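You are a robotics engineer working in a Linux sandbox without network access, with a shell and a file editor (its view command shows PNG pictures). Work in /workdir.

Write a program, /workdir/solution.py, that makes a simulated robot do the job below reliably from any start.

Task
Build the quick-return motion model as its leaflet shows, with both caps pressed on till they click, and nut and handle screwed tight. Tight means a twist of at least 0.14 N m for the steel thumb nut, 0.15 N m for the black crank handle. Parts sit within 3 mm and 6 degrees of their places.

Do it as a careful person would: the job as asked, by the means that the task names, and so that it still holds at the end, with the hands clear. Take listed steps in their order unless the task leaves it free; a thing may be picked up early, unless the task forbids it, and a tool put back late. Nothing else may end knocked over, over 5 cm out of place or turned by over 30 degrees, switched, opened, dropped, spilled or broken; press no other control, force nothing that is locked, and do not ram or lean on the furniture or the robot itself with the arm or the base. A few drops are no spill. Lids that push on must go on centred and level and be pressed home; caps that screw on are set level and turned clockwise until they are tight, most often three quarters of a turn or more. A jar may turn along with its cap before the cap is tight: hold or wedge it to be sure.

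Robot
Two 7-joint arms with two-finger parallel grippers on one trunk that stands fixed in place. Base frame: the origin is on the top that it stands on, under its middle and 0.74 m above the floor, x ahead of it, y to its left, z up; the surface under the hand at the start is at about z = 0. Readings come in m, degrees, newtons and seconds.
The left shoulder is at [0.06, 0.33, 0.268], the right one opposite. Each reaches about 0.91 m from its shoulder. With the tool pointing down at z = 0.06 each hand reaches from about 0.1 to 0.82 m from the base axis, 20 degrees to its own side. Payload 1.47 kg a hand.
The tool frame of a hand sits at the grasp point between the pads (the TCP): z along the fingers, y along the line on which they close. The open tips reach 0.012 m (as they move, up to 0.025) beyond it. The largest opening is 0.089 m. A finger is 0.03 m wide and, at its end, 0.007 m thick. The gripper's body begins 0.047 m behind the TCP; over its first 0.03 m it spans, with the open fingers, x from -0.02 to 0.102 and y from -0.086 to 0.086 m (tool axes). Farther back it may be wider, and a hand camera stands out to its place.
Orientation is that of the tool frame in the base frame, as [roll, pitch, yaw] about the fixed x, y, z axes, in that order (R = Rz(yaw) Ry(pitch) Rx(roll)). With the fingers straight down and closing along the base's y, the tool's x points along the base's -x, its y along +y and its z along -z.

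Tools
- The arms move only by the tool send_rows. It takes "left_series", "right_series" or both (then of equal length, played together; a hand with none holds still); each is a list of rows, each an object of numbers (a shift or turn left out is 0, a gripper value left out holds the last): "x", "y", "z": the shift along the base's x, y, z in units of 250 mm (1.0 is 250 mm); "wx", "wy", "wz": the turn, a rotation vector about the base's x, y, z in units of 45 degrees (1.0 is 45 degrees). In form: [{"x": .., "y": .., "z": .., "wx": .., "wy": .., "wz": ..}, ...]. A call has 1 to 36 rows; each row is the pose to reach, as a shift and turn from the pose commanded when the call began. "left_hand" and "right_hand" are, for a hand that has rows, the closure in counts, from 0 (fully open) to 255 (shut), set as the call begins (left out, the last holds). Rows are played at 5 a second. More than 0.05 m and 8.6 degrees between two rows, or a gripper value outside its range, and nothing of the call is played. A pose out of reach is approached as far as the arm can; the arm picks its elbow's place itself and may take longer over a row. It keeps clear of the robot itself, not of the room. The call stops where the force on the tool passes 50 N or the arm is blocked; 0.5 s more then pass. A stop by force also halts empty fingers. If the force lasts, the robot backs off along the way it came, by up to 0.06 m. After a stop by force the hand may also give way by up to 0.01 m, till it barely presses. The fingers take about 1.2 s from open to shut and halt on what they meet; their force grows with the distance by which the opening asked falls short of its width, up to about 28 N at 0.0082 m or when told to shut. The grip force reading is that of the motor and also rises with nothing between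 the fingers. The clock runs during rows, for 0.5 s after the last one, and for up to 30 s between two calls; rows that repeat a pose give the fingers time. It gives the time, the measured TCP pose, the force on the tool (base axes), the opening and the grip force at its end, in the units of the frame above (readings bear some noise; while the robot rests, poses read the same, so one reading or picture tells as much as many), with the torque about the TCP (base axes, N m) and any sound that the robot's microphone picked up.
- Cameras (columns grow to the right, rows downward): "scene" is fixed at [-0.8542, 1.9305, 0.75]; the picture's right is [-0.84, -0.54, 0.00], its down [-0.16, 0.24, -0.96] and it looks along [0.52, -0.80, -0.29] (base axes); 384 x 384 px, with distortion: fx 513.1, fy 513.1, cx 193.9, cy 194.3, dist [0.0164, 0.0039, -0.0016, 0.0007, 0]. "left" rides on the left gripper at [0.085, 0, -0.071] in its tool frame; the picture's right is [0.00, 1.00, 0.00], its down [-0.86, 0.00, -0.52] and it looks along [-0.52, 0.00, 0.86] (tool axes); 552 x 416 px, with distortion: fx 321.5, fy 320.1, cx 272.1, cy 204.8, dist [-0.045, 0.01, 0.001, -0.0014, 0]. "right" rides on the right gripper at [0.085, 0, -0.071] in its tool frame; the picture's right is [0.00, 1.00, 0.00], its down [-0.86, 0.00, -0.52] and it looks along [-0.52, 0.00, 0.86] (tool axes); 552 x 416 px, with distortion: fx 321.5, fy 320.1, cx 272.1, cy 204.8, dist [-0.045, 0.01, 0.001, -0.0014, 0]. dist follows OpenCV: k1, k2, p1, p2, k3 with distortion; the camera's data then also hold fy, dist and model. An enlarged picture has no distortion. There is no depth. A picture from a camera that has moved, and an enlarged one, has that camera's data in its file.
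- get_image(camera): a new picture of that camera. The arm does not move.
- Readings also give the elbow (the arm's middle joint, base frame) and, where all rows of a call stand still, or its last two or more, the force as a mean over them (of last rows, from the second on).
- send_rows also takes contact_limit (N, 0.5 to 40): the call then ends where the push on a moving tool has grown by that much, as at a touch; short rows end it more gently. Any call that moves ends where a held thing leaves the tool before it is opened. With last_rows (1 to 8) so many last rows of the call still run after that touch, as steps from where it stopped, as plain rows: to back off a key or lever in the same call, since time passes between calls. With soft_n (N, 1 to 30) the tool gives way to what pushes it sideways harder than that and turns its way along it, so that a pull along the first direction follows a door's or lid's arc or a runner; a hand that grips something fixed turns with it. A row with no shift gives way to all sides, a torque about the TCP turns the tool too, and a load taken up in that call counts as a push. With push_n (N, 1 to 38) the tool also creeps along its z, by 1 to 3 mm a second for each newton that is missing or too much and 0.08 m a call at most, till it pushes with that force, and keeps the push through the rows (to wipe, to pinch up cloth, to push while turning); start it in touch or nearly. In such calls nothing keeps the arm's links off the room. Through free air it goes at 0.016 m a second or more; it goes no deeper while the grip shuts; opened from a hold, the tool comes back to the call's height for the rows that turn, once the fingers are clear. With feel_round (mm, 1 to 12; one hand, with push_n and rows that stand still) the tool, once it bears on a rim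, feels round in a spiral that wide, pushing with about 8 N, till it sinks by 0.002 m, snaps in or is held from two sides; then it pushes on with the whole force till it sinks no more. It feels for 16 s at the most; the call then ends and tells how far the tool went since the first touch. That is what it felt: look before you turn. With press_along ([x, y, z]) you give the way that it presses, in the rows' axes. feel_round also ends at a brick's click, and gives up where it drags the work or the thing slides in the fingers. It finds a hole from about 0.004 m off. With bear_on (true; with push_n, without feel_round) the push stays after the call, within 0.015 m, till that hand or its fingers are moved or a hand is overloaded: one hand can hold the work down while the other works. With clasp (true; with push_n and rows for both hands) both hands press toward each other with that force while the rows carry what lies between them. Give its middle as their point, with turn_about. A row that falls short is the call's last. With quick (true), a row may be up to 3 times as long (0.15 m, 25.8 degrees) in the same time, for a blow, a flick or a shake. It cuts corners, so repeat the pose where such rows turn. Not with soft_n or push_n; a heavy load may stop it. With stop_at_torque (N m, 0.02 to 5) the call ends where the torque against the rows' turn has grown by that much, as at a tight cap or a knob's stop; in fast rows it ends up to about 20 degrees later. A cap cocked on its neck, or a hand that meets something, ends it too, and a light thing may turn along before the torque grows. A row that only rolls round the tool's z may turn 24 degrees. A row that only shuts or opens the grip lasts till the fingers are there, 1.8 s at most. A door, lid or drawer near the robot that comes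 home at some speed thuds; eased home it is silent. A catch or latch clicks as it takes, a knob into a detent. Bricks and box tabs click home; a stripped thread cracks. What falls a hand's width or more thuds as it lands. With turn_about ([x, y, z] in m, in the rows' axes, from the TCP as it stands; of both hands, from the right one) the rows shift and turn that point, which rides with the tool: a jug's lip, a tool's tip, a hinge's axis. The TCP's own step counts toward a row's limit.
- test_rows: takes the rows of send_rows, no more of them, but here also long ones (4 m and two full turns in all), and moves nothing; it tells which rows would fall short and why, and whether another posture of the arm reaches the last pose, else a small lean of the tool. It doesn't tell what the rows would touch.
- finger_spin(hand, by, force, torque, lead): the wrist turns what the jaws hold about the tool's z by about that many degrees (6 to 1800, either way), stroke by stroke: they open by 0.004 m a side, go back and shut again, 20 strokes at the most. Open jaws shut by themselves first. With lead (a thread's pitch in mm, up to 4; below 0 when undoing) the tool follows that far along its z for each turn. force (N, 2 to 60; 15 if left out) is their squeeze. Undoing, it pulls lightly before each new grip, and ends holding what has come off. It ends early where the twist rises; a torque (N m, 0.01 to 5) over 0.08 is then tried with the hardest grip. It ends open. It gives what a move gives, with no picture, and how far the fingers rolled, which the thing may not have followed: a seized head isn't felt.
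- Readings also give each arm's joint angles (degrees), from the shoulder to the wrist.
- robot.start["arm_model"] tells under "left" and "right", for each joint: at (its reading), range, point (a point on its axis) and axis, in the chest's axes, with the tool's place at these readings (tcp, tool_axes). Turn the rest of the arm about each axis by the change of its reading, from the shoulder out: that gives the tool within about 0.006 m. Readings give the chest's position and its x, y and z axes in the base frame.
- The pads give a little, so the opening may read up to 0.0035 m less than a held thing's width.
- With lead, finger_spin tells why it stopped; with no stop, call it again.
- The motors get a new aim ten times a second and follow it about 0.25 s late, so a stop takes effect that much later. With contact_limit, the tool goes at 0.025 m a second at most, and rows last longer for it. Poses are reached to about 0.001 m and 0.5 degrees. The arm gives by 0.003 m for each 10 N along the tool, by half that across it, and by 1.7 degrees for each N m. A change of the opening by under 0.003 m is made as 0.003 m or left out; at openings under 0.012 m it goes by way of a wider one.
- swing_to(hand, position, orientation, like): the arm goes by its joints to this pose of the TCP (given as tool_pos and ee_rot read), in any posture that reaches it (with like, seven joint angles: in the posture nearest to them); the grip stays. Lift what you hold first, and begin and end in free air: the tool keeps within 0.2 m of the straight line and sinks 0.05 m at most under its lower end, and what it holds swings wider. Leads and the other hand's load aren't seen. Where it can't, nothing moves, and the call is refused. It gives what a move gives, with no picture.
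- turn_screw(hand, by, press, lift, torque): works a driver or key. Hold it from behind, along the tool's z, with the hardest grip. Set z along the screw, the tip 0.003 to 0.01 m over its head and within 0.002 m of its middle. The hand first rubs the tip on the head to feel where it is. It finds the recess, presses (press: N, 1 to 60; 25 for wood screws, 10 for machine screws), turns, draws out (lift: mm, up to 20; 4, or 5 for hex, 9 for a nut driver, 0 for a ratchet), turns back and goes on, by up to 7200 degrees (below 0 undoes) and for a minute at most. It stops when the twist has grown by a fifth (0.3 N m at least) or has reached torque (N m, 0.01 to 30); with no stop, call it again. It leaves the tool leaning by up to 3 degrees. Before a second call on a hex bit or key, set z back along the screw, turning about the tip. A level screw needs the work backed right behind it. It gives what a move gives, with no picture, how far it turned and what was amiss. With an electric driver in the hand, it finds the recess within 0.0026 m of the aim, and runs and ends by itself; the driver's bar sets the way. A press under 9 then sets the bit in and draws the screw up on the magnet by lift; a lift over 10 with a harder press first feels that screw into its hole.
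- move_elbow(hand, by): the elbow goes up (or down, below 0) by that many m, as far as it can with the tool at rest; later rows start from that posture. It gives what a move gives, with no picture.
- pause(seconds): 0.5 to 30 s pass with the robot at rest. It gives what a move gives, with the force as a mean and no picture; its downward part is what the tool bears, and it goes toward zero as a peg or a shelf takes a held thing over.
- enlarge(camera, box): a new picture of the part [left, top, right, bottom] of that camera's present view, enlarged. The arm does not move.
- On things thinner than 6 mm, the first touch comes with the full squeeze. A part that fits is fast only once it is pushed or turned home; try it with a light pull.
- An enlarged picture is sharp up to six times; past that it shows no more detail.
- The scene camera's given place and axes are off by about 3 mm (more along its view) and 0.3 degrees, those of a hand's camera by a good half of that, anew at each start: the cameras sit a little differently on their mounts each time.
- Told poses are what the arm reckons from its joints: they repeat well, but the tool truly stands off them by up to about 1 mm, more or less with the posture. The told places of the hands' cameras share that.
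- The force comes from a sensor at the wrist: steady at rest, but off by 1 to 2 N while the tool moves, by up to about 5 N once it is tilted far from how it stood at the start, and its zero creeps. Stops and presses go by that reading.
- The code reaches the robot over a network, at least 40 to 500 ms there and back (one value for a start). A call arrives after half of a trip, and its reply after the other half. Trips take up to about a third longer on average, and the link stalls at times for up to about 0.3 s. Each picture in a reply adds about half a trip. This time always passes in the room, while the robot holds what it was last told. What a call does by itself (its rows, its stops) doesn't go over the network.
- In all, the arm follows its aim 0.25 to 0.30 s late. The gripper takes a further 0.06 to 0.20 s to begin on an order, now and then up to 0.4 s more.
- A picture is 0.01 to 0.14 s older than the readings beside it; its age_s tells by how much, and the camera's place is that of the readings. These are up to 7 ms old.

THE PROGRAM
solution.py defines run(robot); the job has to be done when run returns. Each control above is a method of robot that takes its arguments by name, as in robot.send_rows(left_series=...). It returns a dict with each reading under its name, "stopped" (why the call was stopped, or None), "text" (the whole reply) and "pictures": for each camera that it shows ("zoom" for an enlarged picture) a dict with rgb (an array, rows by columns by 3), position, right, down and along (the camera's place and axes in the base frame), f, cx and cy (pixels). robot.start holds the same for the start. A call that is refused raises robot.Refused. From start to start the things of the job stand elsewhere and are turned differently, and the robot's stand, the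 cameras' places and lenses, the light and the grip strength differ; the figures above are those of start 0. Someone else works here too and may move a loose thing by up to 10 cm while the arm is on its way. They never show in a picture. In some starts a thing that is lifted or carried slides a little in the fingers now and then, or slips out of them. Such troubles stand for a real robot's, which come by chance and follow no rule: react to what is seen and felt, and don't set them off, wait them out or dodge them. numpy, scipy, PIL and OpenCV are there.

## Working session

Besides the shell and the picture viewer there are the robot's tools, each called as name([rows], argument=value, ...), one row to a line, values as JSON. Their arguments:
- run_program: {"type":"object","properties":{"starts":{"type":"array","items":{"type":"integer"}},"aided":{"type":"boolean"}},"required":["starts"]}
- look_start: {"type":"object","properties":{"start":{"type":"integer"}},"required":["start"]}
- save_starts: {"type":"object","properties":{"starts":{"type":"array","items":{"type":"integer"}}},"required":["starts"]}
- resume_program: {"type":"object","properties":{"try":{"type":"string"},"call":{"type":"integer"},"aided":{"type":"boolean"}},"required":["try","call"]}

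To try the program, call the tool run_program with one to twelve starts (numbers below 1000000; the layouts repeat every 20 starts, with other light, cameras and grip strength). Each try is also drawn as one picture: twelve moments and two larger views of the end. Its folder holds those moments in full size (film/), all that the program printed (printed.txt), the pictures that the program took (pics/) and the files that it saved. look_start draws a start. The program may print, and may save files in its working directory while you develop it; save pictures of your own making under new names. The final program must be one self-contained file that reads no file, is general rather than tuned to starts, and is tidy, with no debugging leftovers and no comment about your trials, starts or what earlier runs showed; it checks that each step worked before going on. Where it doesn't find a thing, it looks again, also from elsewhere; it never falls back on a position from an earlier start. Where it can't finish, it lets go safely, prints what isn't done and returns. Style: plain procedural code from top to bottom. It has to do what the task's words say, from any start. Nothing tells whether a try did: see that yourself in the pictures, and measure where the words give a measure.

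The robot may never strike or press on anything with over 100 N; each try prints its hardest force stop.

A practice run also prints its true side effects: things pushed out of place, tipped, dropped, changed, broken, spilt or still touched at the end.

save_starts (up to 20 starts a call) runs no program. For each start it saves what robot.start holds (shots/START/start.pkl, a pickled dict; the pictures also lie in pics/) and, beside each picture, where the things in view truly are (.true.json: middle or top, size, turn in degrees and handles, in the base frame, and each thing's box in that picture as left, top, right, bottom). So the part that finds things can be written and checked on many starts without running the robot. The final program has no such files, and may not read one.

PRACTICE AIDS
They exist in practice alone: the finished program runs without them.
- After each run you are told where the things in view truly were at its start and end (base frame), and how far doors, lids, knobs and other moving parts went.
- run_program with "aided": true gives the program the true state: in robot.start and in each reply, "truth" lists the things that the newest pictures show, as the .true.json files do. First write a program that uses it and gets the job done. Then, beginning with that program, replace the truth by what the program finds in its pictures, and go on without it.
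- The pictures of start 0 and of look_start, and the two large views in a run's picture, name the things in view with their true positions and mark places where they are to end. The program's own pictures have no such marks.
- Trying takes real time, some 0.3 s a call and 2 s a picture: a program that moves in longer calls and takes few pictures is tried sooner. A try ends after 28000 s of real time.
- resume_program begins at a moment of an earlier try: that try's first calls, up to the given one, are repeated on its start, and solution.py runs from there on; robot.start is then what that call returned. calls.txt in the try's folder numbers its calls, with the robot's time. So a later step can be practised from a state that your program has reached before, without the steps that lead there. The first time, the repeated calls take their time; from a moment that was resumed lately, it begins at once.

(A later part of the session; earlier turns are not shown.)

```bash
cd /workdir; ls; wc -l src/*; cat dev/lib.py; cat src/60_grasp*
```

```text
__pycache__
bak
data
dev
mont.py
pics
runs
shots
solution.py
src
start0
tab.py
v
   223 src/10_geom.py
   144 src/20_parts.py
   149 src/30_fit.py
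   364 src/35_search.py
   234 src/40_arm.py
   185 src/45_travel.py
   131 src/50_look.py
   256 src/55_stock.py
   230 src/60_grasp.py
   233 src/65_handle.py
   475 src/70_job.py
  2624 total
import glob,pickle,json,sys,time
for f in sorted(glob.glob('/workdir/src/*.py')): exec(compile(open(f).read(),f,'exec'))
def start_of(s): return pickle.load(open(f'/workdir/shots/{s}/start.pkl','rb'))
def truth_of(s):
    seen={}
    for c in ['scene','left','right']:
        for t in json.load(open(f'/workdir/shots/{s%20}/pics/000_{c}.true.json'))['things']: seen[(t['name'],tuple(t['centre']))]=t
    return list(seen.values())
np.set_printoptions(precision=2,suppress=True,linewidth=200)
def draw(view,items,k=1,others=(),im=None):
    if im is None: im=cv2.resize(np.clip(view.rgb[:,:,::-1],0,255).astype(np.uint8),None,fx=k,fy=k,interpolation=cv2.INTER_CUBIC)
    for model,T in items:
        idx,out=edges_in_view(model,T,view,others,most=3000)
        px=(project(view,place(T,model.edge[idx]))[0]+0.5)*k-0.5
        for p,o in zip(px,out): cv2.circle(im,(int(round(p[0]*16)),int(round(p[1]*16))),12,(0,0,255) if o else (0,255,0),-1,cv2.LINE_AA,4)
    return im
def sheet(ims,cols=2,out='/workdir/v/a.png',k=1):
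    H=max(i.shape[0] for i in ims); W=max(i.shape[1] for i in ims)
    ims=[cv2.copyMakeBorder(i,0,H-i.shape[0],0,W-i.shape[1],0) for i in ims]
    while len(ims)%cols: ims=ims+[np.zeros_like(ims[0])]
    im=np.vstack([np.hstack(ims[i:i+cols]) for i in range(0,len(ims),cols)])
    cv2.imwrite(out,cv2.resize(im,None,fx=k,fy=k,interpolation=cv2.INTER_AREA))
def bundle(make,p,obs,free,reaches,K,sig=0.1,quiet=False):
    """obs: [views,T,T0]; K 6x6 prior stiffness"""
    p0=dict(p)
    for reach in reaches:
        m=make(p); D=[]; key=lambda m: np.c_[m.edge,4*m.face_a,4*m.face_b]
        for k in free:
            q=dict(p); q[k]+=0.05; m2=make(q); d,i=cKDTree(key(m2)).query(key(m))
            dd=m2.edge[i]-m.edge; dd-=m2.tangent[i]*(dd*m2.tangent[i]).sum(1,keepdims=True); dd/=0.05
            dd[np.linalg.norm(dd,axis=1)>2.2]=0; D.append(dd)
        D=np.array(D).reshape(len(free),len(m.edge),3); n=len(free); N=n+6*len(obs); H=np.zeros((N,N)); g=np.zeros(N); blocks=[]
        for j,(vs,T,T0) in enumerate(obs):
            c=place(T,m.centre); s=n+6*j; cols=np.r_[:n,s:s+6]
            for v in vs:
                idx,out=edges_in_view(m,T,v,most=3000)
                if len(idx)<5: continue
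                r=match_edges(m,T,v,idx,reach)
                blocks.append((cols,np.c_[np.einsum('kmi,mi->mk',D[:,idx]@T[:3,:3].T,r.direction),r.direction,np.cross(r.points-c,r.direction)],r.miss,r.clear*np.minimum(r.length,1)))
            H[s:s+6,s:s+6]+=K; g[s:s+6]+=K@np.r_[place(T0,m.centre)-c,Rotation.from_matrix(T0[:3,:3]@T[:3,:3].T).as_rotvec()]
        for i,k in enumerate(free): H[i,i]+=sig; g[i]+=sig*(p0[k]-p[k])
        st=np.zeros(N)
        for so in (.6,.35,.25):
            A=H.copy(); b=g.copy()
            for cols,J,ms,ws in blocks:
                w=ws/(1+((ms-J@st[cols])/(so*reach))**2)**2; A[np.ix_(cols,cols)]+=J.T*w@J; b[cols]+=J.T*w@ms
            st=np.linalg.solve(A,b)
        for i,k in enumerate(free): p[k]+=st[i]
        for j,o in enumerate(obs):
            s=st[n+6*j:][:6]; o[1]=shifted(turned_about(o[1],place(o[1],m.centre),Rotation.from_rotvec(s[3:]).as_matrix()),s[:3])
    print(' '.join(f'{k}={p[k]:.2f}' for k in free))
    return make(p)
def survey_of(s):
    d=pickle.load(open(f'/workdir/data/survey{s}.pkl','rb')); M=pickle.load(open('/workdir/data/mounts.pkl','rb')); st=start_of(0)
    cell=Record(hands=[new_hand(n,st) for n in ('left','right')]); take_readings(cell,st); vs=[]
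    for h in cell.hands: h.tool=pose((0,0,-5000))
    for v in d['views']:
        h=cell.hands[v['hand']=='right']; rgb=v['rgb'].astype(np.float32); h.tool=v['tool']; h.mount=M[s,h.name]
        w=make_view(rgb,camera_of(h,h.tool),v['focal'],v['centre'],cv2.erode((rgb.sum(2)>3).astype(np.uint8),np.ones((13,13)),borderValue=0))
        h.width=OPEN; w.distance=420; blank_out_robot(cell,h,w); h.tool=pose((0,0,-5000)); w.hand=h.name; w.y=v['y']; vs.append(w)
    return vs,d['truth']
NAMES={'motion board':BOARD,'parts board':TRAY,'blue crank wheel':WHEEL,'orange timing pin':PIN,'yellow slotted arm':ARM,'brass slide block':BLOCK,'guide rail':RAIL,'green ram':RAM,'black link':LINK,'curved red arrow':CURVED_ARROW,'double red arrow':DOUBLE_ARROW,'white push cap':CAP,'steel thumb nut':NUT,'black crank handle':HANDLE}
def balanced(s):
    vs,ts=survey_of(s)
    for h in ('left','right'):
        px=np.vstack([v.rgb[::8,::8][v.free[::8,::8]>0] for v in vs if v.hand==h][:1])+5; w=px[:,0]/px[:,2]
        k=(w>np.percentile(w,45))&(w<np.percentile(w,90)); g=np.median(px[k]/px[k][:,1:2],0)/(1.02,1,0.97)
        for v in vs:
            if v.hand==h: v.rgb/=g.astype(np.float32)
    return vs,ts
def tilt(T): return angle_between(T[:3,2],Z)
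KINDS={k.name:k for k in list(NAMES.values())+[REST,HOLDER]}
def kept(f):
    d=pickle.load(open(glob.glob(f)[0],'rb')); vs=[]
    for v in d['views']:
        w=make_view((cv2.imdecode(v['jpg'],1)/0.7).astype(np.float16),v['camera'],v['focal'],v['centre'],cv2.imdecode(v['free'],0)); w.distance=v['distance']; vs.append(w)
    d['views']=vs
    if 'state' in d:
        cell=new_cell(Record(start=start_of(0))); cell.things=[Record(kind=KINDS[n],pose=p,placed=q) for n,p,q in d['state']]; cell.board=[t for t in cell.things if t.kind is BOARD][0]; d['cell']=cell
    return Record(**d)
def cell_at(f):
    d=pickle.load(open(glob.glob('/workdir/runs/'+f)[0],'rb')); cell=new_cell(Record(start=start_of(0))); vars(cell).update(d['cell'])
    cell.things=[Record(kind=KINDS[n],pose=p,placed=q) for n,p,q in d['things']]; cell.board=[t for t in cell.things if t.kind is BOARD][0]
    for h,v in zip(cell.hands,d['hands']): vars(h).update(v); h.shunned=[]
    return cell


# ---------------------------------------------------------------- choosing grasps

HOVER, SPARE = 45.0, 20.0
BACK = pose((0, 0, -HOVER))
OPENINGS = ((18, 3.0, 0.0), (11, 1.5, 0.5), (7, 0.3, 1.3))


def tilt_of(frame):
    """How far a thing leans from upright."""
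    return angle_between(frame[:3, 2], Z)


def lean_of(tool):
    """How far the tool leans from pointing down."""
    return 180 - tilt_of(tool)


def grasps_of(kind):
    """Ways to hold such a thing: the tool's poses in its frame, the widths between the pads and the costs."""
    if kind.grasps is None:
        sideways = (0,) if kind in (NUT, HANDLE) else (0, -5, 5, -9, 9)
        offsets = np.array(list(itertools.product(sideways, [0], (-2.5, -1, 0.5, 1.5, 2.5, 3.5, 4.5, 6, 8, 11, 14))))
        frames, widths, costs = [], [], []
        for face, side, pitch in itertools.product(kind.grips, (0, 180), range(0, 360, 15)):
            axes = pointing_down(side, pitch)
            spots = (face.spots @ axes)[None] + offsets[:, None] * (1, 1, -1)
            cover = (ramp(np.abs(spots[..., 0]), 15.7, 13.7) * ramp(spots[..., 2], -0.7, -2.7)).mean(1)
            for offset, share in zip(offsets[cover > 0.25], cover[cover > 0.25]):
                frames.append(face.frame @ pose(axes @ (-offset[0], 0, offset[2] - finger_tip(face.width)), axes))
                widths.append(face.width)
                costs.append(face.cost + 2 * (1 - share) + abs(offset[0]) / 15 + abs(offset[2] - 7) / 30)
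        kind.grasps = np.array(frames), np.array(widths), np.array(costs)
    return kind.grasps


def bearing_pose(cell, angle, height):
    """The pose of a hand whose shut fingers stand so high over the slotted arm, beside its pivot."""
    arm = next(thing for thing in cell.things if thing.kind is ARM)
    return pose(place(arm.pose, (24, 0, 8 + finger_tip(0) + height)), pointing_down(heading(arm.pose[:3, 0]) + angle))


def bearing_postures(cell, hand):
    """The joint angles with which the hand can bear on the slotted arm, by the angle that it makes with the arm."""
    postures = {angle: reach(cell, hand, bearing_pose(cell, angle, 0), 0, stops=[(bearing_pose(cell, angle, HOVER), OPEN)])
                for angle in range(0, 360, 45)}
    return {angle: joints for angle, joints in postures.items() if joints is not None}


def steadying(hand, joints, width, helper, postures):
    """The angle of the helper's bearing posture that leaves most room for the hand's posture and above it, or None.

    Before the part is gripped, more room is asked for.
    """
    above, holding = posture(hand, shifted(arm_chain(hand, joints)[0], HOVER * Z), joints, slack=0), altered(hand, width=width)
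    gaps = {angle: min(arms_gap(holding, joints, helper, bearing), arms_gap(holding, above, helper, bearing) + 10)
            for angle, bearing in postures.items() if above is not None}
    return max((angle for angle in gaps if gaps[angle] > APART + (9 if hand.load is None else 4)), default=None,
               key=lambda angle: min(gaps[angle], 90) - abs(postures[angle][6]) / 10)


def from_feet(cell, point):
    """The level offset of the point from the nearest of the robot's three feet."""
    return min(((point - foot) * (1, 1, 0) for foot in [np.zeros(3)] + [hand.points[0] for hand in cell.hands]),
               key=np.linalg.norm)


def reach_checker(cell):
    """A test of whether a hand can work at a pose, which doesn't try poses close to one that it has turned down."""
    refused, bearings = set(), functools.cache(lambda helper: bearing_postures(cell, helper))

    def can_reach(hand, tool, width, seat=None):
        helped, helper = seat is not None and seat.hold_down, other_hand(cell, hand)
        grain = 4 if helped or np.linalg.norm(from_feet(cell, tool[:3, 3])) < 200 else 25
        key = (hand.name, seat is None, *np.round(tool[:3, 3] / grain), *np.round(tool[:3, :2].ravel() * 8))
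        if key not in refused:
            stops = [(shifted(tool, HOVER * Z), width), (tool @ BACK, OPEN if seat is None else width)]
            joints = reach(cell, hand, tool, width, 7, 0 if seat is None else SPARE, stops)
            if joints is None or (helped and not helper.bearing
                                  and steadying(hand, joints, width, helper, bearings(helper)) is None):
                refused.add(key)
        return key not in refused

    return can_reach


def wrist_cost(hand, tool):
    """How awkward the tool's direction is for the arm."""
    outward = unit((tool[:3, 3] - hand.points[0]) * (1, 1, 0))
    far = np.linalg.norm(place(tool, (0, 0, -247)) - hand.points[0])
    return angle_between(tool[:3, 0] * (1, 1, 0), outward) / 250 + lean_of(tool) / 40 + max(far - 480, 0) / 300


def seating(hand, kind, in_hand, width, seat, around, can_reach):
    """The best way to bring a part that is held like this to its seat, or None; a tight fit of the hand costs more.

    It tells how the part is turned (alike) and how far above the seat the fingers have to let go (short).
    """
    def has_room(tool, rise, margin):
        return hand_gap(around, shifted(tool, rise * Z), width + seat.release, margin) > 0.7

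    tools, best = [seat.pose @ alike @ inverse(in_hand) for alike in kind.alike], None
    for cost, number in sorted((wrist_cost(hand, tool), i) for i, tool in enumerate(tools) if lean_of(tool) < seat.lean):
        if best is not None and best.cost < cost + 0.2:
            break
        short = bisect.bisect(range(seat.short + 1), False, key=lambda rise: has_room(tools[number], rise, 0.3))
        if short <= seat.short:
            cost += 0.2 * short + (not has_room(tools[number], short + 2, 1.5))
            if (best is None or cost < best.cost) and can_reach(hand, tools[number], width + seat.release, seat):
                best = Record(cost=cost, alike=kind.alike[number], short=short)
    return best


def clutter_map(cell, things):
    """A tree of the points, seen from above, that are taken by the things and the leaflet."""
    leaflet = place(cell.leaflet, np.linspace(-1, 1, 80)[:, None] * cell.leaflet_reach * Y)
    return cKDTree(np.vstack([surroundings(things).points, leaflet])[:, :2])


def free_spot(cell, thing):
    """The point near the motion board that has the most room for the thing, away from where it was put in vain."""
    others = [other for other in standing(cell) if other is not thing]
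    points = np.array(list(itertools.product(range(230, 461, 10), cell.middle + np.arange(-430, 431, 10), [0])), float)
    points[:, 2] = floor_under(others, points)
    off_feet = [np.linalg.norm(from_feet(cell, point)) - 110 for point in points]
    room = np.minimum(clutter_map(cell, others).query(points[:, :2])[0], off_feet) - (thing.kind.model.radius - 15)
    merit = np.minimum(room, 60) + 5 * np.minimum(room - 20, 0)
    merit -= np.abs(points[:, 1] - cell.middle) / 25 + np.abs(points[:, 0] - 370) / 15
    merit -= sum(40 * (np.linalg.norm(points - spot, axis=1) < 150) for spot in cell.spots[:-1])
    spans = np.array([np.linalg.norm((points - hand.points[0])[:, :2], axis=1) for hand in cell.hands])
    return points[np.argmax(merit - 1000 * ((points[:, 2] > TRAY_TOP) | (spans.max(0) > 720) | (spans.min(0) < 250)))]


def laying(hand, kind, in_hand, width, tilt, spot, around, can_reach):
    """The best way to put a part that is held like this down on the spot so that it comes to rest at the tilt."""
    outward, ways = unit((spot - hand.points[0]) * (1, 1, 0)), []
    for lean in range(-45, 66, 5):
        axes = pointing_down(0, lean) @ in_hand[:3, :3]
        off = abs(angle_between(axes[:, 2], Z) - tilt)
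        if off < 26:
            tool = pose(-pointing_down(0, lean) @ place(in_hand, kind.model.centre), pointing_down(0, lean))
            part = place(tool @ in_hand, kind.cloud)[:, 2].min()
            fingers = place(tool, box_corners(hand_boxes(round(width))))[..., 2].min() + 1.6 * abs(np.sin(np.radians(2 * lean)))
            fall = max(0.0, part - fingers + 1)
            for yaw in heading(outward) + np.arange(-150, 151, 30) if fall < 6 else ():
                turned = pose(spot + Z * (fall - part), turn(Z, yaw)) @ tool
                awkward = angle_between((turned @ in_hand)[:3, 2], -outward) / 120 if tilt else 0
                ways.append(Record(cost=off / 20 + fall / 3 + awkward + wrist_cost(hand, turned), tool=turned))
    return next((way for way in sorted(ways, key=lambda way: way.cost)[:25]
                 if hand_gap(around, shifted(way.tool, 4 * Z), width + 12, 2) > 1.5 and can_reach(hand, way.tool, width + 12)),
                None)


def offering(hand, kind, in_hand, width, can_reach):
    """The best way to hold a part out by one end, upright, for the other hand to take; or None."""
    if place(in_hand, kind.model.centre)[0] > -35:
        return None
    tools = [pose((x, 0, 200), turn(Z, yaw)) @ alike @ inverse(in_hand)
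             for x in (380, 340) for yaw in (0, 20, -20, 40, -40) for alike in kind.alike]
    ways = [Record(cost=angle_between(tool[:3, 2], unit(tool[:3, 3] - hand.points[0]) - hand.outward * Y) / 60, tool=tool)
            for tool in tools]
    return next((way for way in sorted(ways, key=lambda way: way.cost)[:12] if can_reach(hand, way.tool, width)), None)


def opening_for(thing, frame, width, around, tier):
    """Whether the hand can come in and close on the thing with the opening and the margin of the tier."""
    extra, margin, _ = OPENINGS[tier]
    own, tool = place(inverse(frame), thing.kind.cloud), thing.pose @ frame
    return (hand_gap(around, tool, width) > 1.2
            and all(hand_gap(around, tool @ pose((0, 0, -back)), width + extra, margin) > 1.2 for back in (0, 15, 35))
            and box_gaps(hand_boxes(round(width + 2)), own).min() > 0.2)


def choose_grasp(cell, thing, usable, purpose, can_reach):
    """The cheapest grasp among the usable ones; purpose(hand, in_hand, width) gives what comes of it, or None."""
    frames, widths, costs = grasps_of(thing.kind)
    tools = thing.pose @ frames
    numbers = np.flatnonzero(usable & (tools[:, 2, 2] < -0.35) & (np.abs(tools[:, 2, 1]) < 0.72))
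    around = surroundings([other for other in standing(cell) if other is not thing], middle_of(thing))
    options = sorted((costs[i] + wrist_cost(hand, tools[i]) + 0.5 * hand.fumbles, i, side) for i in numbers
                     for side, hand in enumerate(cell.hands)
                     if hand.load is None and not hand.bearing and np.linalg.norm(tools[i, :3, 3] - hand.points[0]) < 820)
    best, least, sequels = None, 0.0, {}
    for cost, i, side in options:
        if best is not None and cost + least > best.cost - 0.1:
            break
        hand, in_hand = cell.hands[side], inverse(frames[i])
        key = (side, *np.round(in_hand[:3, 0 if thing.kind.spins else 2:].ravel(), 2))
        if sequels.get(key, True) is None or not opening_for(thing, frames[i], widths[i], around, len(OPENINGS) - 1):
            continue
        extra, _, penalty = next(OPENINGS[tier] for tier in range(len(OPENINGS))
                                 if opening_for(thing, frames[i], widths[i], around, tier))
        if (best is None or cost + penalty + least < best.cost) and can_reach(hand, tools[i], widths[i] + extra):
            sequel = sequels[key] = sequels.get(key) or purpose(hand, in_hand, widths[i])
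            if sequel is not None and (best is None or cost + penalty + sequel.cost < best.cost):
                least = 0.5 * sequel.cost
                best = Record(cost=cost + penalty + sequel.cost, hand=hand, frame=frames[i], width=widths[i],
                              opening=widths[i] + extra)
    return best


def next_rest(kind, frame):
    """The tilt at which to put a part down that can't go to its seat as it lies."""
    tilt = min(tilt_of(frame), 180 - tilt_of(frame)) if kind.flips else tilt_of(frame)
    return 90 if tilt > 125 or (kind is PIN and tilt > 45) else 0


def plan_pick(cell, thing, seat):
    """A grasp that lets the part go to its seat, or be put down in a better way, or be handed over, or be taken to
    where there is more room."""
    def laid_at(tilt):
        return lambda hand, *held: laying(hand, kind, *held, tilt, spot, at_spot, can_reach)

    kind, can_reach = thing.kind, reach_checker(cell)
    others = [other for other in standing(cell) if other is not thing]
    (frames, _, costs), spot, better = grasps_of(kind), free_spot(cell, thing), next_rest(kind, thing.pose)
    pitch = np.degrees(np.arccos(np.clip(np.abs(frames[:, 2, 2]) if kind.flips else -frames[:, 2, 2], -1, 1)))
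    by_faces = np.abs(frames[:, 2, 1]) > 0.5
    at_seat, at_spot = surroundings(others, seat.pose[:3, 3]), surroundings(others, spot)
    astray = np.linalg.norm([spot, *cell.spots] - middle_of(thing), axis=1).min() > 60
    direct = (pitch < seat.lean) & (costs < MAKESHIFT)
    for usable, purpose in ((direct, lambda hand, *held: seating(hand, kind, *held, seat, at_seat, can_reach)),
                            (~by_faces & (np.abs(pitch - better) < 91), laid_at(better)),
                            (by_faces, lambda hand, *held: offering(hand, kind, *held, can_reach)),
                            (astray, laid_at(90 * round(tilt_of(thing.pose) / 90)))):
        plan = choose_grasp(cell, thing, usable, purpose, can_reach)
        if plan is not None:
            return plan
    return None
```

```bash
cd /workdir; cat src/70_job*
```

```text
# ---------------------------------------------------------------- the seats on the motion board

def placed(cell, kind):
    return [thing for thing in cell.things if thing.placed and thing.kind is kind]


def seat_of(cell, kind, number):
    """Where the part belongs, as things now stand.

    marks: the points that decide the place; bases: the parts that carry them; depth: how far the part goes down
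    from the first touch; lean: how far the tool may lean; short: how far the part may slide down by itself;
    proud: how high it stands till it is made fast; play: how far it may lie off along its own axes;
    sag, slant: how much lower and how far turned it may look while it is loose;
    entry, cant: the shift and turn with which it is first set on; hold_down: the force that steadies the slotted arm;
    release: how far the fingers open to let go.
    """
    def seat(at, level, angle, marks, depth, bases=(), **special):
        usual = dict(lean=32, short=2, proud=0, play=(0, 0, 0), sag=0, slant=5, entry=np.zeros(3), cant=np.eye(3),
                     hold_down=0, release=6)
        return Record(pose=cell.board.pose @ pose((*at, level), turn(Z, angle)), depth=depth, **usual | special,
                      marks=place(cell.board.pose, [(*spot, z) for spot, z in marks]),
                      bases=[thing for base in bases for thing in placed(cell, base)])

    def spot_on(base, point):
        return place(inverse(cell.board.pose) @ placed(cell, base)[0].pose, point)[:2]

    on_board, fastener = cell.board.pose[:3, :2], dict(lean=8, short=0, play=(5, 5, 0), slant=10)
    if kind is WHEEL:
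        return seat(AXLE, WHEEL_LEVEL, 90, [(AXLE, 33), (TIMING_HOLE, BOARD_TOP)], 16)
    if kind is PIN:
        hole = spot_on(WHEEL, (-33, 0, 8))
        return seat(TIMING_HOLE, 8, 0, [(hole, 27), (AXLE, 37)], 19, [WHEEL], lean=47, short=13,
                    entry=on_board @ (hole - TIMING_HOLE))
    if kind is RAIL:
        x = RAIL_TRACKS[number]
        return seat((x, RAIL_MIDDLE), BOARD_TOP, 90, [((x, RAIL_MIDDLE + y), 26) for y in (-48, 48)], 12)
    if kind is DOUBLE_ARROW:
        pegs = [(np.add(ARROW_PLACE, (0, y)), 23) for y in (-22, 22)]
        return seat(ARROW_PLACE, BOARD_TOP, 90, pegs, 9, lean=47, short=4)
    if kind is CURVED_ARROW:
        return seat(AXLE, BOARD_TOP, 0, [(polar(64, angle, AXLE), 23) for angle in (-125, -80)], 9, short=4, release=4)
    if kind is NUT:
        return seat(PIVOT, 45, 0, [(PIVOT, 53)], 10, proud=8, **fastener)
    crank = spot_on(WHEEL, (CRANK, 0, 38))
    if kind is ARM:
        return seat(PIVOT, ARM_LEVEL, heading(crank - PIVOT), [(PIVOT, 53), (crank, 53)], 20, [WHEEL])
    if kind is HANDLE:
        return seat(crank, 47, 0, [(crank, 54)], 10, [WHEEL], proud=3, **fastener)
    tip = spot_on(ARM, (ARM_LENGTH, 0, 23))
    if kind is BLOCK:
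        return seat(crank, ARM_LEVEL, heading(tip - PIVOT), [(crank, 53)], 20, [WHEEL, ARM], lean=17, short=5)
    ram = np.array([RAM_TRACK, 0]) if kind is RAM else spot_on(RAM, (0, 0, 44))
    linked = np.array([ram[0], tip[1] - np.sqrt(LINK_LENGTH ** 2 - (ram[0] - tip[0]) ** 2)])
    if kind is RAM:
        marks = [(tip, 57)] + [((x, linked[1]), 30) for x in RAIL_TRACKS]
        return seat(linked, BOARD_TOP, 90, marks, 14, [ARM], short=6, play=(10, 0, 0))
    if kind is LINK:
        return seat((tip + linked) / 2, LINK_LEVEL, heading(tip - linked), [(tip, 57), (ram, 57)], 17, [ARM, RAM],
                    entry=on_board @ (ram - linked), cant=turn(np.cross(on_board @ unit(tip - linked), Z), 4.5),
                    hold_down=15, sag=4, slant=9)
    if number == 0:
        return seat(tip, 52, 0, [(tip, 57)], 8, [ARM, LINK], proud=2, hold_down=34, **fastener)
    return seat(ram, 52, 0, [(ram, 57)], 8, [RAM], proud=2, **fastener)


def nearest_place(seat, frame):
    """The seat's pose, slid toward the frame as far as its play allows."""
    return seat.pose @ pose(np.clip(place(inverse(seat.pose), frame[:3, 3]), np.negative(seat.play), seat.play))


def sits_on(seat, thing, distance):
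    """Whether the part lies within the distance of its seat."""
    frame = nearest_place(seat, thing.pose)
    sag = np.clip(place(frame, thing.kind.model.centre)[2] - middle_of(thing)[2], 0, seat.sag)
    return same_pose(thing.kind, shifted(thing.pose, sag * Z), frame, distance, seat.slant)


def fit_built(thing, frame, views, others):
    """The merit and the pose of a part of the model that stood at the frame, and may have slid or turned as it is free to."""
    model, best = thing.kind.model, (-1, frame)
    spreads = ((2, 2, 1), (0.15, 0.15, 0.5)) if thing.kind is BOARD else ((1, 1, 0.7), (0.4, 0.4, 1.5))
    for step in (0, -1, 1, -2, 2, -3, 3, -4, 4)[:1 if thing.kind is BOARD else None]:
        guess = frame @ (pose(3 * step * X) if thing.kind is RAM else pose(axes=turn(Z, step * 100 / model.radius)))
        fit = refine(model, guess, views, (2, 1, 0.5, 0.3), others, belief(guess, *spreads))
        best = max(best, (support(model, fit, views, others).edges - 0.04 * (step != 0), fit), key=lambda pair: pair[0])
        if best[0] > 0.6:
            break
    return best


def refit_assembly(cell, bases, views):
    """Fits the motion board and the given parts on it to the views; tells whether they are as expected.

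    If the part that was fitted last is amiss, its step is opened again.
    """
    built = [thing for thing in standing(cell) if thing.placed or thing is cell.board]

    def fit_all(shift):
        poses, merits = {thing: shifted(thing.pose, shift) for thing in built}, []
        for thing in [cell.board] + bases:
            others = [(other.kind.model, poses[other]) for other in built if other is not thing and other.placed]
            merit, frame = fit_built(thing, poses[thing], views, others)
            change = frame @ inverse(poses[thing])
            poses.update({other: change @ poses[other] for other in (built if thing is cell.board else [thing])})
            merits.append(merit)
        return merits[1:] or merits, poses

    merits, poses = fit_all(np.zeros(3))
    if np.mean(merits) < 0.45:
        merits, poses = max([(merits, poses)] + [fit_all(shift) for shift in (3 * X, -3 * X, 3 * Y, -3 * Y)],
                            key=lambda fit: np.mean(fit[0]))
    if min(merits) > 0.28:
        for thing, frame in poses.items():
            thing.pose = frame
    elif len(bases) > 1 and bases[-1] is cell.latest and merits[0] > 0.45:
        cell.latest.placed = False
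    return min(merits) > 0.28


def views_of_seat(cell, hand, tool, marks, margin):
    """Two pictures of the marks from poses near the given one of the tool."""
    ahead, options = unit(tool[:3, 0] * (1, 1, 0)), []
    points = (marks[:, None] + 6 * np.array([X, -X, Y, -Y, Z / 2, -Z])).reshape(-1, 3)
    for x, y, z in itertools.product(range(-75, 76, 25), (0, -25, 25, -45, 45, -70, 70), (20, 45, 75)):
        stop = shifted(tool, x * ahead + y * np.cross(Z, ahead) + z * Z)
        options.append((1.5 * share_in_view(hand, stop, points) - np.linalg.norm((x, y, z)) / 300, hand, stop))
    return two_views(cell, options, marks, margin, 4.5)


def find_board_again(cell):
    x, y = cell.board.pose[:2, 3]
    for spots in ([(x + 50, y - 90, 0), (x + 50, y + 90, 0)], [(380, cell.middle + y, 20) for y in (-250, 0, 250)]):
        if find_board(cell, overviews(cell, spots)):
            return True
    return False


# ---------------------------------------------------------------- fitting the parts

FASTENERS, SCREWED, TIGHT, PITCH = (CAP, NUT, HANDLE), (NUT, HANDLE), 0.22, 1.0


def seating_now(cell, hand, seat):
    """The way to seat the part as it is held, with more leeway than when the grasp was chosen."""
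    seat = altered(seat, short=seat.short + 2, lean=seat.lean + 6)
    return seating(hand, hand.load.kind, hand.in_hand, hand.grip_width, seat,
                   surroundings(standing(cell), seat.pose[:3, 3]), reach_checker(cell))


def canted(seat, tool):
    return turned_about(tool, seat.pose[:3, 3], seat.cant)


def line_up(cell, hand, number):
    """Brings the held part to just above its seat; gives the seat and the tool's pose at it, or None."""
    def tool_at_seat():
        return seat.pose @ way.alike @ inverse(hand.in_hand)

    kind = hand.load.kind
    seat = seat_of(cell, kind, number)
    way = seating_now(cell, hand, seat)
    if way is None:
        return None
    views = views_of_seat(cell, hand, shifted(tool_at_seat(), seat.depth * Z), seat.marks, 24)
    if len(views) < 2:
        return None
    if not refit_assembly(cell, seat.bases, views):
        find_board_again(cell)
        return None
    seat = seat_of(cell, kind, number)
    above = seat.entry + (seat.depth + 5) * Z
    if not travel(cell, hand, shifted(tool_at_seat(), above + 10 * Z), tool_at_seat()):
        return None
    measure_load(cell, hand)
    way = seating_now(cell, hand, seat)
    if way is None:
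        return None
    tool, seat.short = tool_at_seat(), way.short
    if turn_size(tool[:3, :3] @ hand.tool[:3, :3].T) > 3 and not travel(cell, hand, shifted(tool, above + 10 * Z), tool):
        return None
    return (seat, tool) if adjust(cell, hand, shifted(canted(seat, tool), above)) else None


def wiggle(cell, hand, angle):
    """Turns the held part a little about its axis and back, pressing it lightly down."""
    axes, middle = hand.tool[:3, :3], place(hand.tool @ hand.in_hand, (0, 0, 0))
    move(cell, hand, turned_about(hand.tool, middle, turn(Z, angle)), 1, push_n=3, press_along=[0, 0, -1],
         stop_at_torque=0.08)
    move(cell, hand, turned_about(hand.tool, middle, axes @ hand.tool[:3, :3].T), 1, rest=8, push_n=4,
         press_along=[0, 0, -1])


def probe(cell, hand, goal, shifts):
    """Lowers the held part to the goal, shifted by the first of the shifts with which it doesn't land on something.

    It gives that shift, or None.
    """
    rise = (hand.tool[2, 3] - goal[2, 3]) * Z
    for shift in shifts:
        if np.any(shift):
            adjust(cell, hand, shifted(goal, shift + rise))
        if advance(cell, hand, shifted(goal, shift), -Z, 20, 6) < 1.6:
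            return shift
        adjust(cell, hand, shifted(goal, shift + rise))
    return None


def set_in(cell, hand, seat, tool):
    """Starts a part that has two things to join: it enters the one that can move, and draws it into line with the other."""
    along, across = 1.7 * seat.pose[:3, :2].T
    shifts = [0 * along, along, -along, 2 * along, -2 * along]
    first = probe(cell, hand, shifted(canted(seat, tool), seat.entry + 13 * Z), shifts[:3] + [across, -across] + shifts[3:])
    if first is None:
        return False
    adjust(cell, hand, shifted(canted(seat, tool), first + 13 * Z))
    if hand.load.kind is LINK:
        second = probe(cell, hand, shifted(canted(seat, tool), first + 8 * Z), shifts)
        return second is not None and adjust(cell, hand, shifted(tool, first + second + 8 * Z))
    return True


def slide_on(cell, hand, seat, tool):
    """Lowers the held part onto its seat, feeling for it if it catches; tells whether it went on.

    The pins that take the link and the caps give way to feeling, so for them a fresh look is tried first.
    """
    def height():
        return hand.tool[2, 3] - tool[2, 3] - seat.short - seat.proud

    kind = hand.load.kind
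    if (kind is LINK or np.linalg.norm(seat.entry) > 0.4) and not set_in(cell, hand, seat, tool):
        return False
    advance(cell, hand, shifted(tool, (seat.short - 2) * Z), -Z, 30, 5)
    for _ in range(2):
        if height() > 2:
            press(cell, hand, 10, 10)
        if height() > 3 and (kind not in (LINK, CAP) or cell.misses > 1):
            press(cell, hand, 10, 1, feel_round=3)
    for angle in (8, -8) if kind is BLOCK else ():
        if -0.5 < height() < 4:
            wiggle(cell, hand, angle)
    return height() < 2.5


def steady_arm(cell, hand, seat):
    """Has the other hand bear on the slotted arm beside its pivot, so that it can't tip when its far end is pressed."""
    helper, way = other_hand(cell, hand), seating_now(cell, hand, seat)
    joints = reach(cell, hand, seat.pose @ way.alike @ inverse(hand.in_hand), hand.width, spare=SPARE)
    angle = None if joints is None else steadying(hand, joints, hand.width, helper, bearing_postures(cell, helper))
    if angle is None or not travel(cell, helper, bearing_pose(cell, angle, HOVER), bearing_pose(cell, angle, 0), 1):
        return False
    if not refit_assembly(cell, [], [look(cell, helper, place(cell.board.pose, [(*PIVOT, 40)]), 50, 3.5)]):
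        find_board_again(cell)
        return False
    set_fingers(cell, helper, 0)
    helper.bearing = True
    if not adjust(cell, helper, bearing_pose(cell, angle, 30)):
        return False
    advance(cell, helper, bearing_pose(cell, angle, -2), -Z, 14, 8)
    for force in (8, 15, 22, 27, 31, 34):
        if force <= seat.hold_down:
            bear_down(cell, helper, force)
    return abs(helper.tool[2, 3] - bearing_pose(cell, angle, 0)[2, 3]) < 3 and helper.force[2] > seat.hold_down - 8


def press_on(cell, hand, seat):
    """Presses on the top of a cap with the finger tips till it clicks; tells whether it did."""
    top = pose(place(seat.pose, (0, 0, 13)) + finger_tip(0) * Z, pointing_down(heading(hand.tool[:3, 0])))
    move(cell, hand, shifted(hand.tool, 28 * Z), 5)
    set_fingers(cell, hand, 0)
    if adjust(cell, hand, shifted(top, 10 * Z)):
        hand.bearing = True
        advance(cell, hand, shifted(top, -2 * Z), -Z, 14, 4)
        for force in (8, 12, 16, 20, 24, 28, 31, 34, 37):
            if "snap" not in cell.heard:
                bear_down(cell, hand, force)
    return "snap" in cell.heard


def screw_on(cell, hand, seat):
    """Turns the held nut or handle down; tells whether it got tight, and notes whether the strokes were cut short."""
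    level = (seat.pose @ inverse(hand.in_hand))[2, 3]
    release(hand)
    for _ in range(6):
        reply = take_readings(cell, cell.robot.finger_spin(hand=hand.name, by=1800, force=25, torque=TIGHT, lead=PITCH))
        if reply["stopped"] or hand.tool[2, 3] < level - 3:
            break
    tight = "torque" in str(reply["stopped"])
    cell.cut_short = bool(reply["stopped"]) and not tight
    return tight


def make_fast(cell, hand, seat):
    """Lets go of the part on its seat, screwing or pressing it home if it is a fastener; tells whether it is fast."""
    kind = hand.load.kind
    fast = kind not in SCREWED or screw_on(cell, hand, seat)
    let_go(cell, hand, hand.grip_width + seat.release)
    fast = press_on(cell, hand, seat) if kind is CAP else fast
    lift_off(cell, hand)
    return fast


def true_pose(cell, thing, frame, views):
    """The pose of a part on the model that the views bear out best, from the given one upward, and its merit."""
    model, others = thing.kind.model, screens(cell, thing)
    guesses = [shifted(frame, rise * Z) for rise in (0, 4, 8, 13)]
    if model.radius > 30:
        guesses += [turned_about(frame, place(frame, (end, *model.centre[1:])), turn(frame[:3, 1], side * 450 / model.radius))
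                    for end, side in zip(model.bounds[:, 0], (-0.5, 0.5))]
    guesses += [frame @ pose(x * X) for x in (-7, -3.5, 3.5, 7) if thing.kind is RAM]
    fits = [refine(model, guess, views, (2, 1, 0.5, 0.3), others, belief(guess, (2, 2, 2), (2, 2, 3))) for guess in guesses]
    merits = [support(model, fit, views, others).edges - 0.03 * (number > 0) for number, fit in enumerate(fits)]
    return fits[np.argmax(merits)], max(merits)


def check_seated(cell, hand, thing, seat):
    """Looks whether the part sits on its seat, and notes where it is; one that felt tight has the benefit of the doubt."""
    kind = thing.kind
    views = views_of_seat(cell, hand, shifted(hand.tool, -45 * Z), place(seat.pose, kind.cloud[::len(kind.cloud) // 9]), 8)
    thing.pose, merit = true_pose(cell, thing, seat.pose, views) if len(views) == 2 else (seat.pose, 0)
    if merit < 0.3:
        thing.pose = seat.pose
        return kind in FASTENERS
    if not sits_on(seat, thing, 2.8):
        return False
    frame, others = nearest_place(seat, thing.pose), screens(cell, thing)
    thing.pose = refine(kind.model, frame, views, (2, 1, 0.5, 0.3), others, belief(frame, (1.5, 1.5, 0.1), (0.1, 0.1, 2)))
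    return True


def judge(cell, hand, thing, seat, fast):
    """Notes whether the part that the hand has let go is in its place; the click vouches for a cap."""
    if fast or thing.kind in SCREWED:
        thing.pose = seat.pose
        thing.placed = (thing.kind is CAP or check_seated(cell, hand, thing, seat)) and fast


def attach(cell, hand, number):
    """Puts the held part on; gives its seat, or None if it didn't go on."""
    aim = line_up(cell, hand, number)
    if aim is None:
        return None
    seat, tool = aim
    cell.heard = ""
    if slide_on(cell, hand, seat, tool) or "snap" in cell.heard:
        return seat
    cell.misses += 1
    move(cell, hand, shifted(hand.tool, (seat.depth + 20) * Z), 4)
    measure_load(cell, hand)
    return None


def install(cell, hand, number):
    """Fits the held part, with the other hand's help where it is needed."""
    thing, helper = hand.load, other_hand(cell, hand)
    seat = seat_of(cell, thing.kind, number)
    seat = attach(cell, hand, number) if not seat.hold_down or steady_arm(cell, hand, seat) else None
    fast = seat is not None and make_fast(cell, hand, seat)
    if helper.bearing:
        lift_off(cell, helper)
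    if seat is not None:
        judge(cell, hand, thing, seat, fast)


def is_on_thread(thing, seat):
    return (thing.kind in SCREWED and thing.pose is not None
            and same_pose(thing.kind, thing.pose, nearest_place(seat, thing.pose), 10, 15))


def fetch(cell, thing, seat):
    """Finds the part and picks it up, or shifts it if it can't be picked up; tells whether anything could be done.

    A nut or handle on its thread is turned on if that was cut short, and else taken off again.
    """
    if not (is_on_thread(thing, seat) and sum(hand.fumbles for hand in cell.hands) < 3) and not locate(cell, thing):
        return False
    if thing.kind not in FASTENERS and sits_on(seat, thing, 2.2):
        thing.pose, thing.placed = nearest_place(seat, thing.pose), True
        return True
    plan = plan_pick(cell, thing, seat)
    if not cell.cramped and (plan is None or plan.hand.fumbles) and \
            min(np.linalg.norm((middle_of(thing) - hand.points[0])[:2]) for hand in cell.hands) < 260:
        cell.cramped = True
        plan = plan_pick(cell, thing, seat)
    if plan is None:
        return shove(cell, thing)
    hand = plan.hand
    if not grip(cell, thing, plan):
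        hand.fumbles += 1
    elif is_on_thread(thing, seat) and cell.cut_short:
        judge(cell, hand, thing, seat, make_fast(cell, hand, seat))
    else:
        if is_on_thread(thing, seat):
            take_readings(cell, cell.robot.finger_spin(hand=hand.name, by=-1800, force=40, torque=2 * TIGHT, lead=-PITCH))
        lift(cell, hand)
    return True


def next_move(cell, thing, number):
    """Does what the part's state calls for; tells whether anything could be done."""
    hand, seat = holder_of(cell, thing), seat_of(cell, thing.kind, number)
    busy = next((arm for arm in cell.hands if arm.load not in (None, thing)), None)
    if busy is not None:
        put_down(cell, busy)
    elif hand is None:
        return fetch(cell, thing, seat)
    elif seating_now(cell, hand, seat) is not None:
        install(cell, hand, number)
    elif abs(hand.in_hand[1, 2]) < 0.5 or not hand_over(cell, hand, seat):
        put_down(cell, hand)
    return True


STEPS = ((WHEEL, 0), (PIN, 0), (ARM, 0), (BLOCK, 0), (RAIL, 0), (RAIL, 1), (RAM, 0), (LINK, 0), (CAP, 0), (CAP, 1),
         (HANDLE, 0), (NUT, 0), (DOUBLE_ARROW, 0), (CURVED_ARROW, 0))


def open_steps(cell):
    """The steps of the leaflet that are still to do, in its order."""
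    return [(kind, number) for kind, number in STEPS if len(placed(cell, kind)) <= number]


def fit_part(cell, kind, number):
    """Fetches a part of the kind and fits it, trying again after a mishap; tells whether the work can go on."""
    thing = min((thing for thing in cell.things if thing.kind is kind and not thing.placed),
                key=lambda thing: thing.pose is None)
    cell.misses, cell.spots, cell.shoved, cell.cramped, cell.cut_short = 0, [], [], False, False
    for hand in cell.hands:
        hand.fumbles = 0
    standstills = 0
    for attempt in range(30):
        for hand in cell.hands if attempt % 6 == 0 or standstills else ():
            hand.shunned.clear()
        try:
            standstills += not next_move(cell, thing, number)
        except Slip as slip:
            clear_after_slip(cell, *slip.args)
        except cell.robot.Refused:
            continue
        if (kind, number) not in open_steps(cell)[:1]:
            cell.latest = thing if thing.placed else None
            return True
        if standstills == 3:
            break
    return False


def clear_away(cell):
    """Puts down what a hand still holds, and takes both hands back from the work."""
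    for hand in sorted(cell.hands, key=lambda hand: not hand.bearing):
        hand.shunned.clear()
        with contextlib.suppress(Slip, cell.robot.Refused):
            if hand.bearing:
                lift_off(cell, hand)
            for _ in range(4):
                if hand.load is not None:
                    put_down(cell, hand)
            for goal in parking_poses(hand):
                if travel(cell, hand, goal):
                    break


def run(robot):
    cell = new_cell(robot)
    if take_stock(cell):
        for _ in range(len(STEPS) + 6):
            if not open_steps(cell) or not fit_part(cell, *open_steps(cell)[0]):
                break
    clear_away(cell)
    if open_steps(cell):
        print("Not fitted:", ", ".join(kind.name for kind, _ in open_steps(cell)))
    else:
        print("The model is built: both caps clicked, and the nut and the handle are tight.")
```

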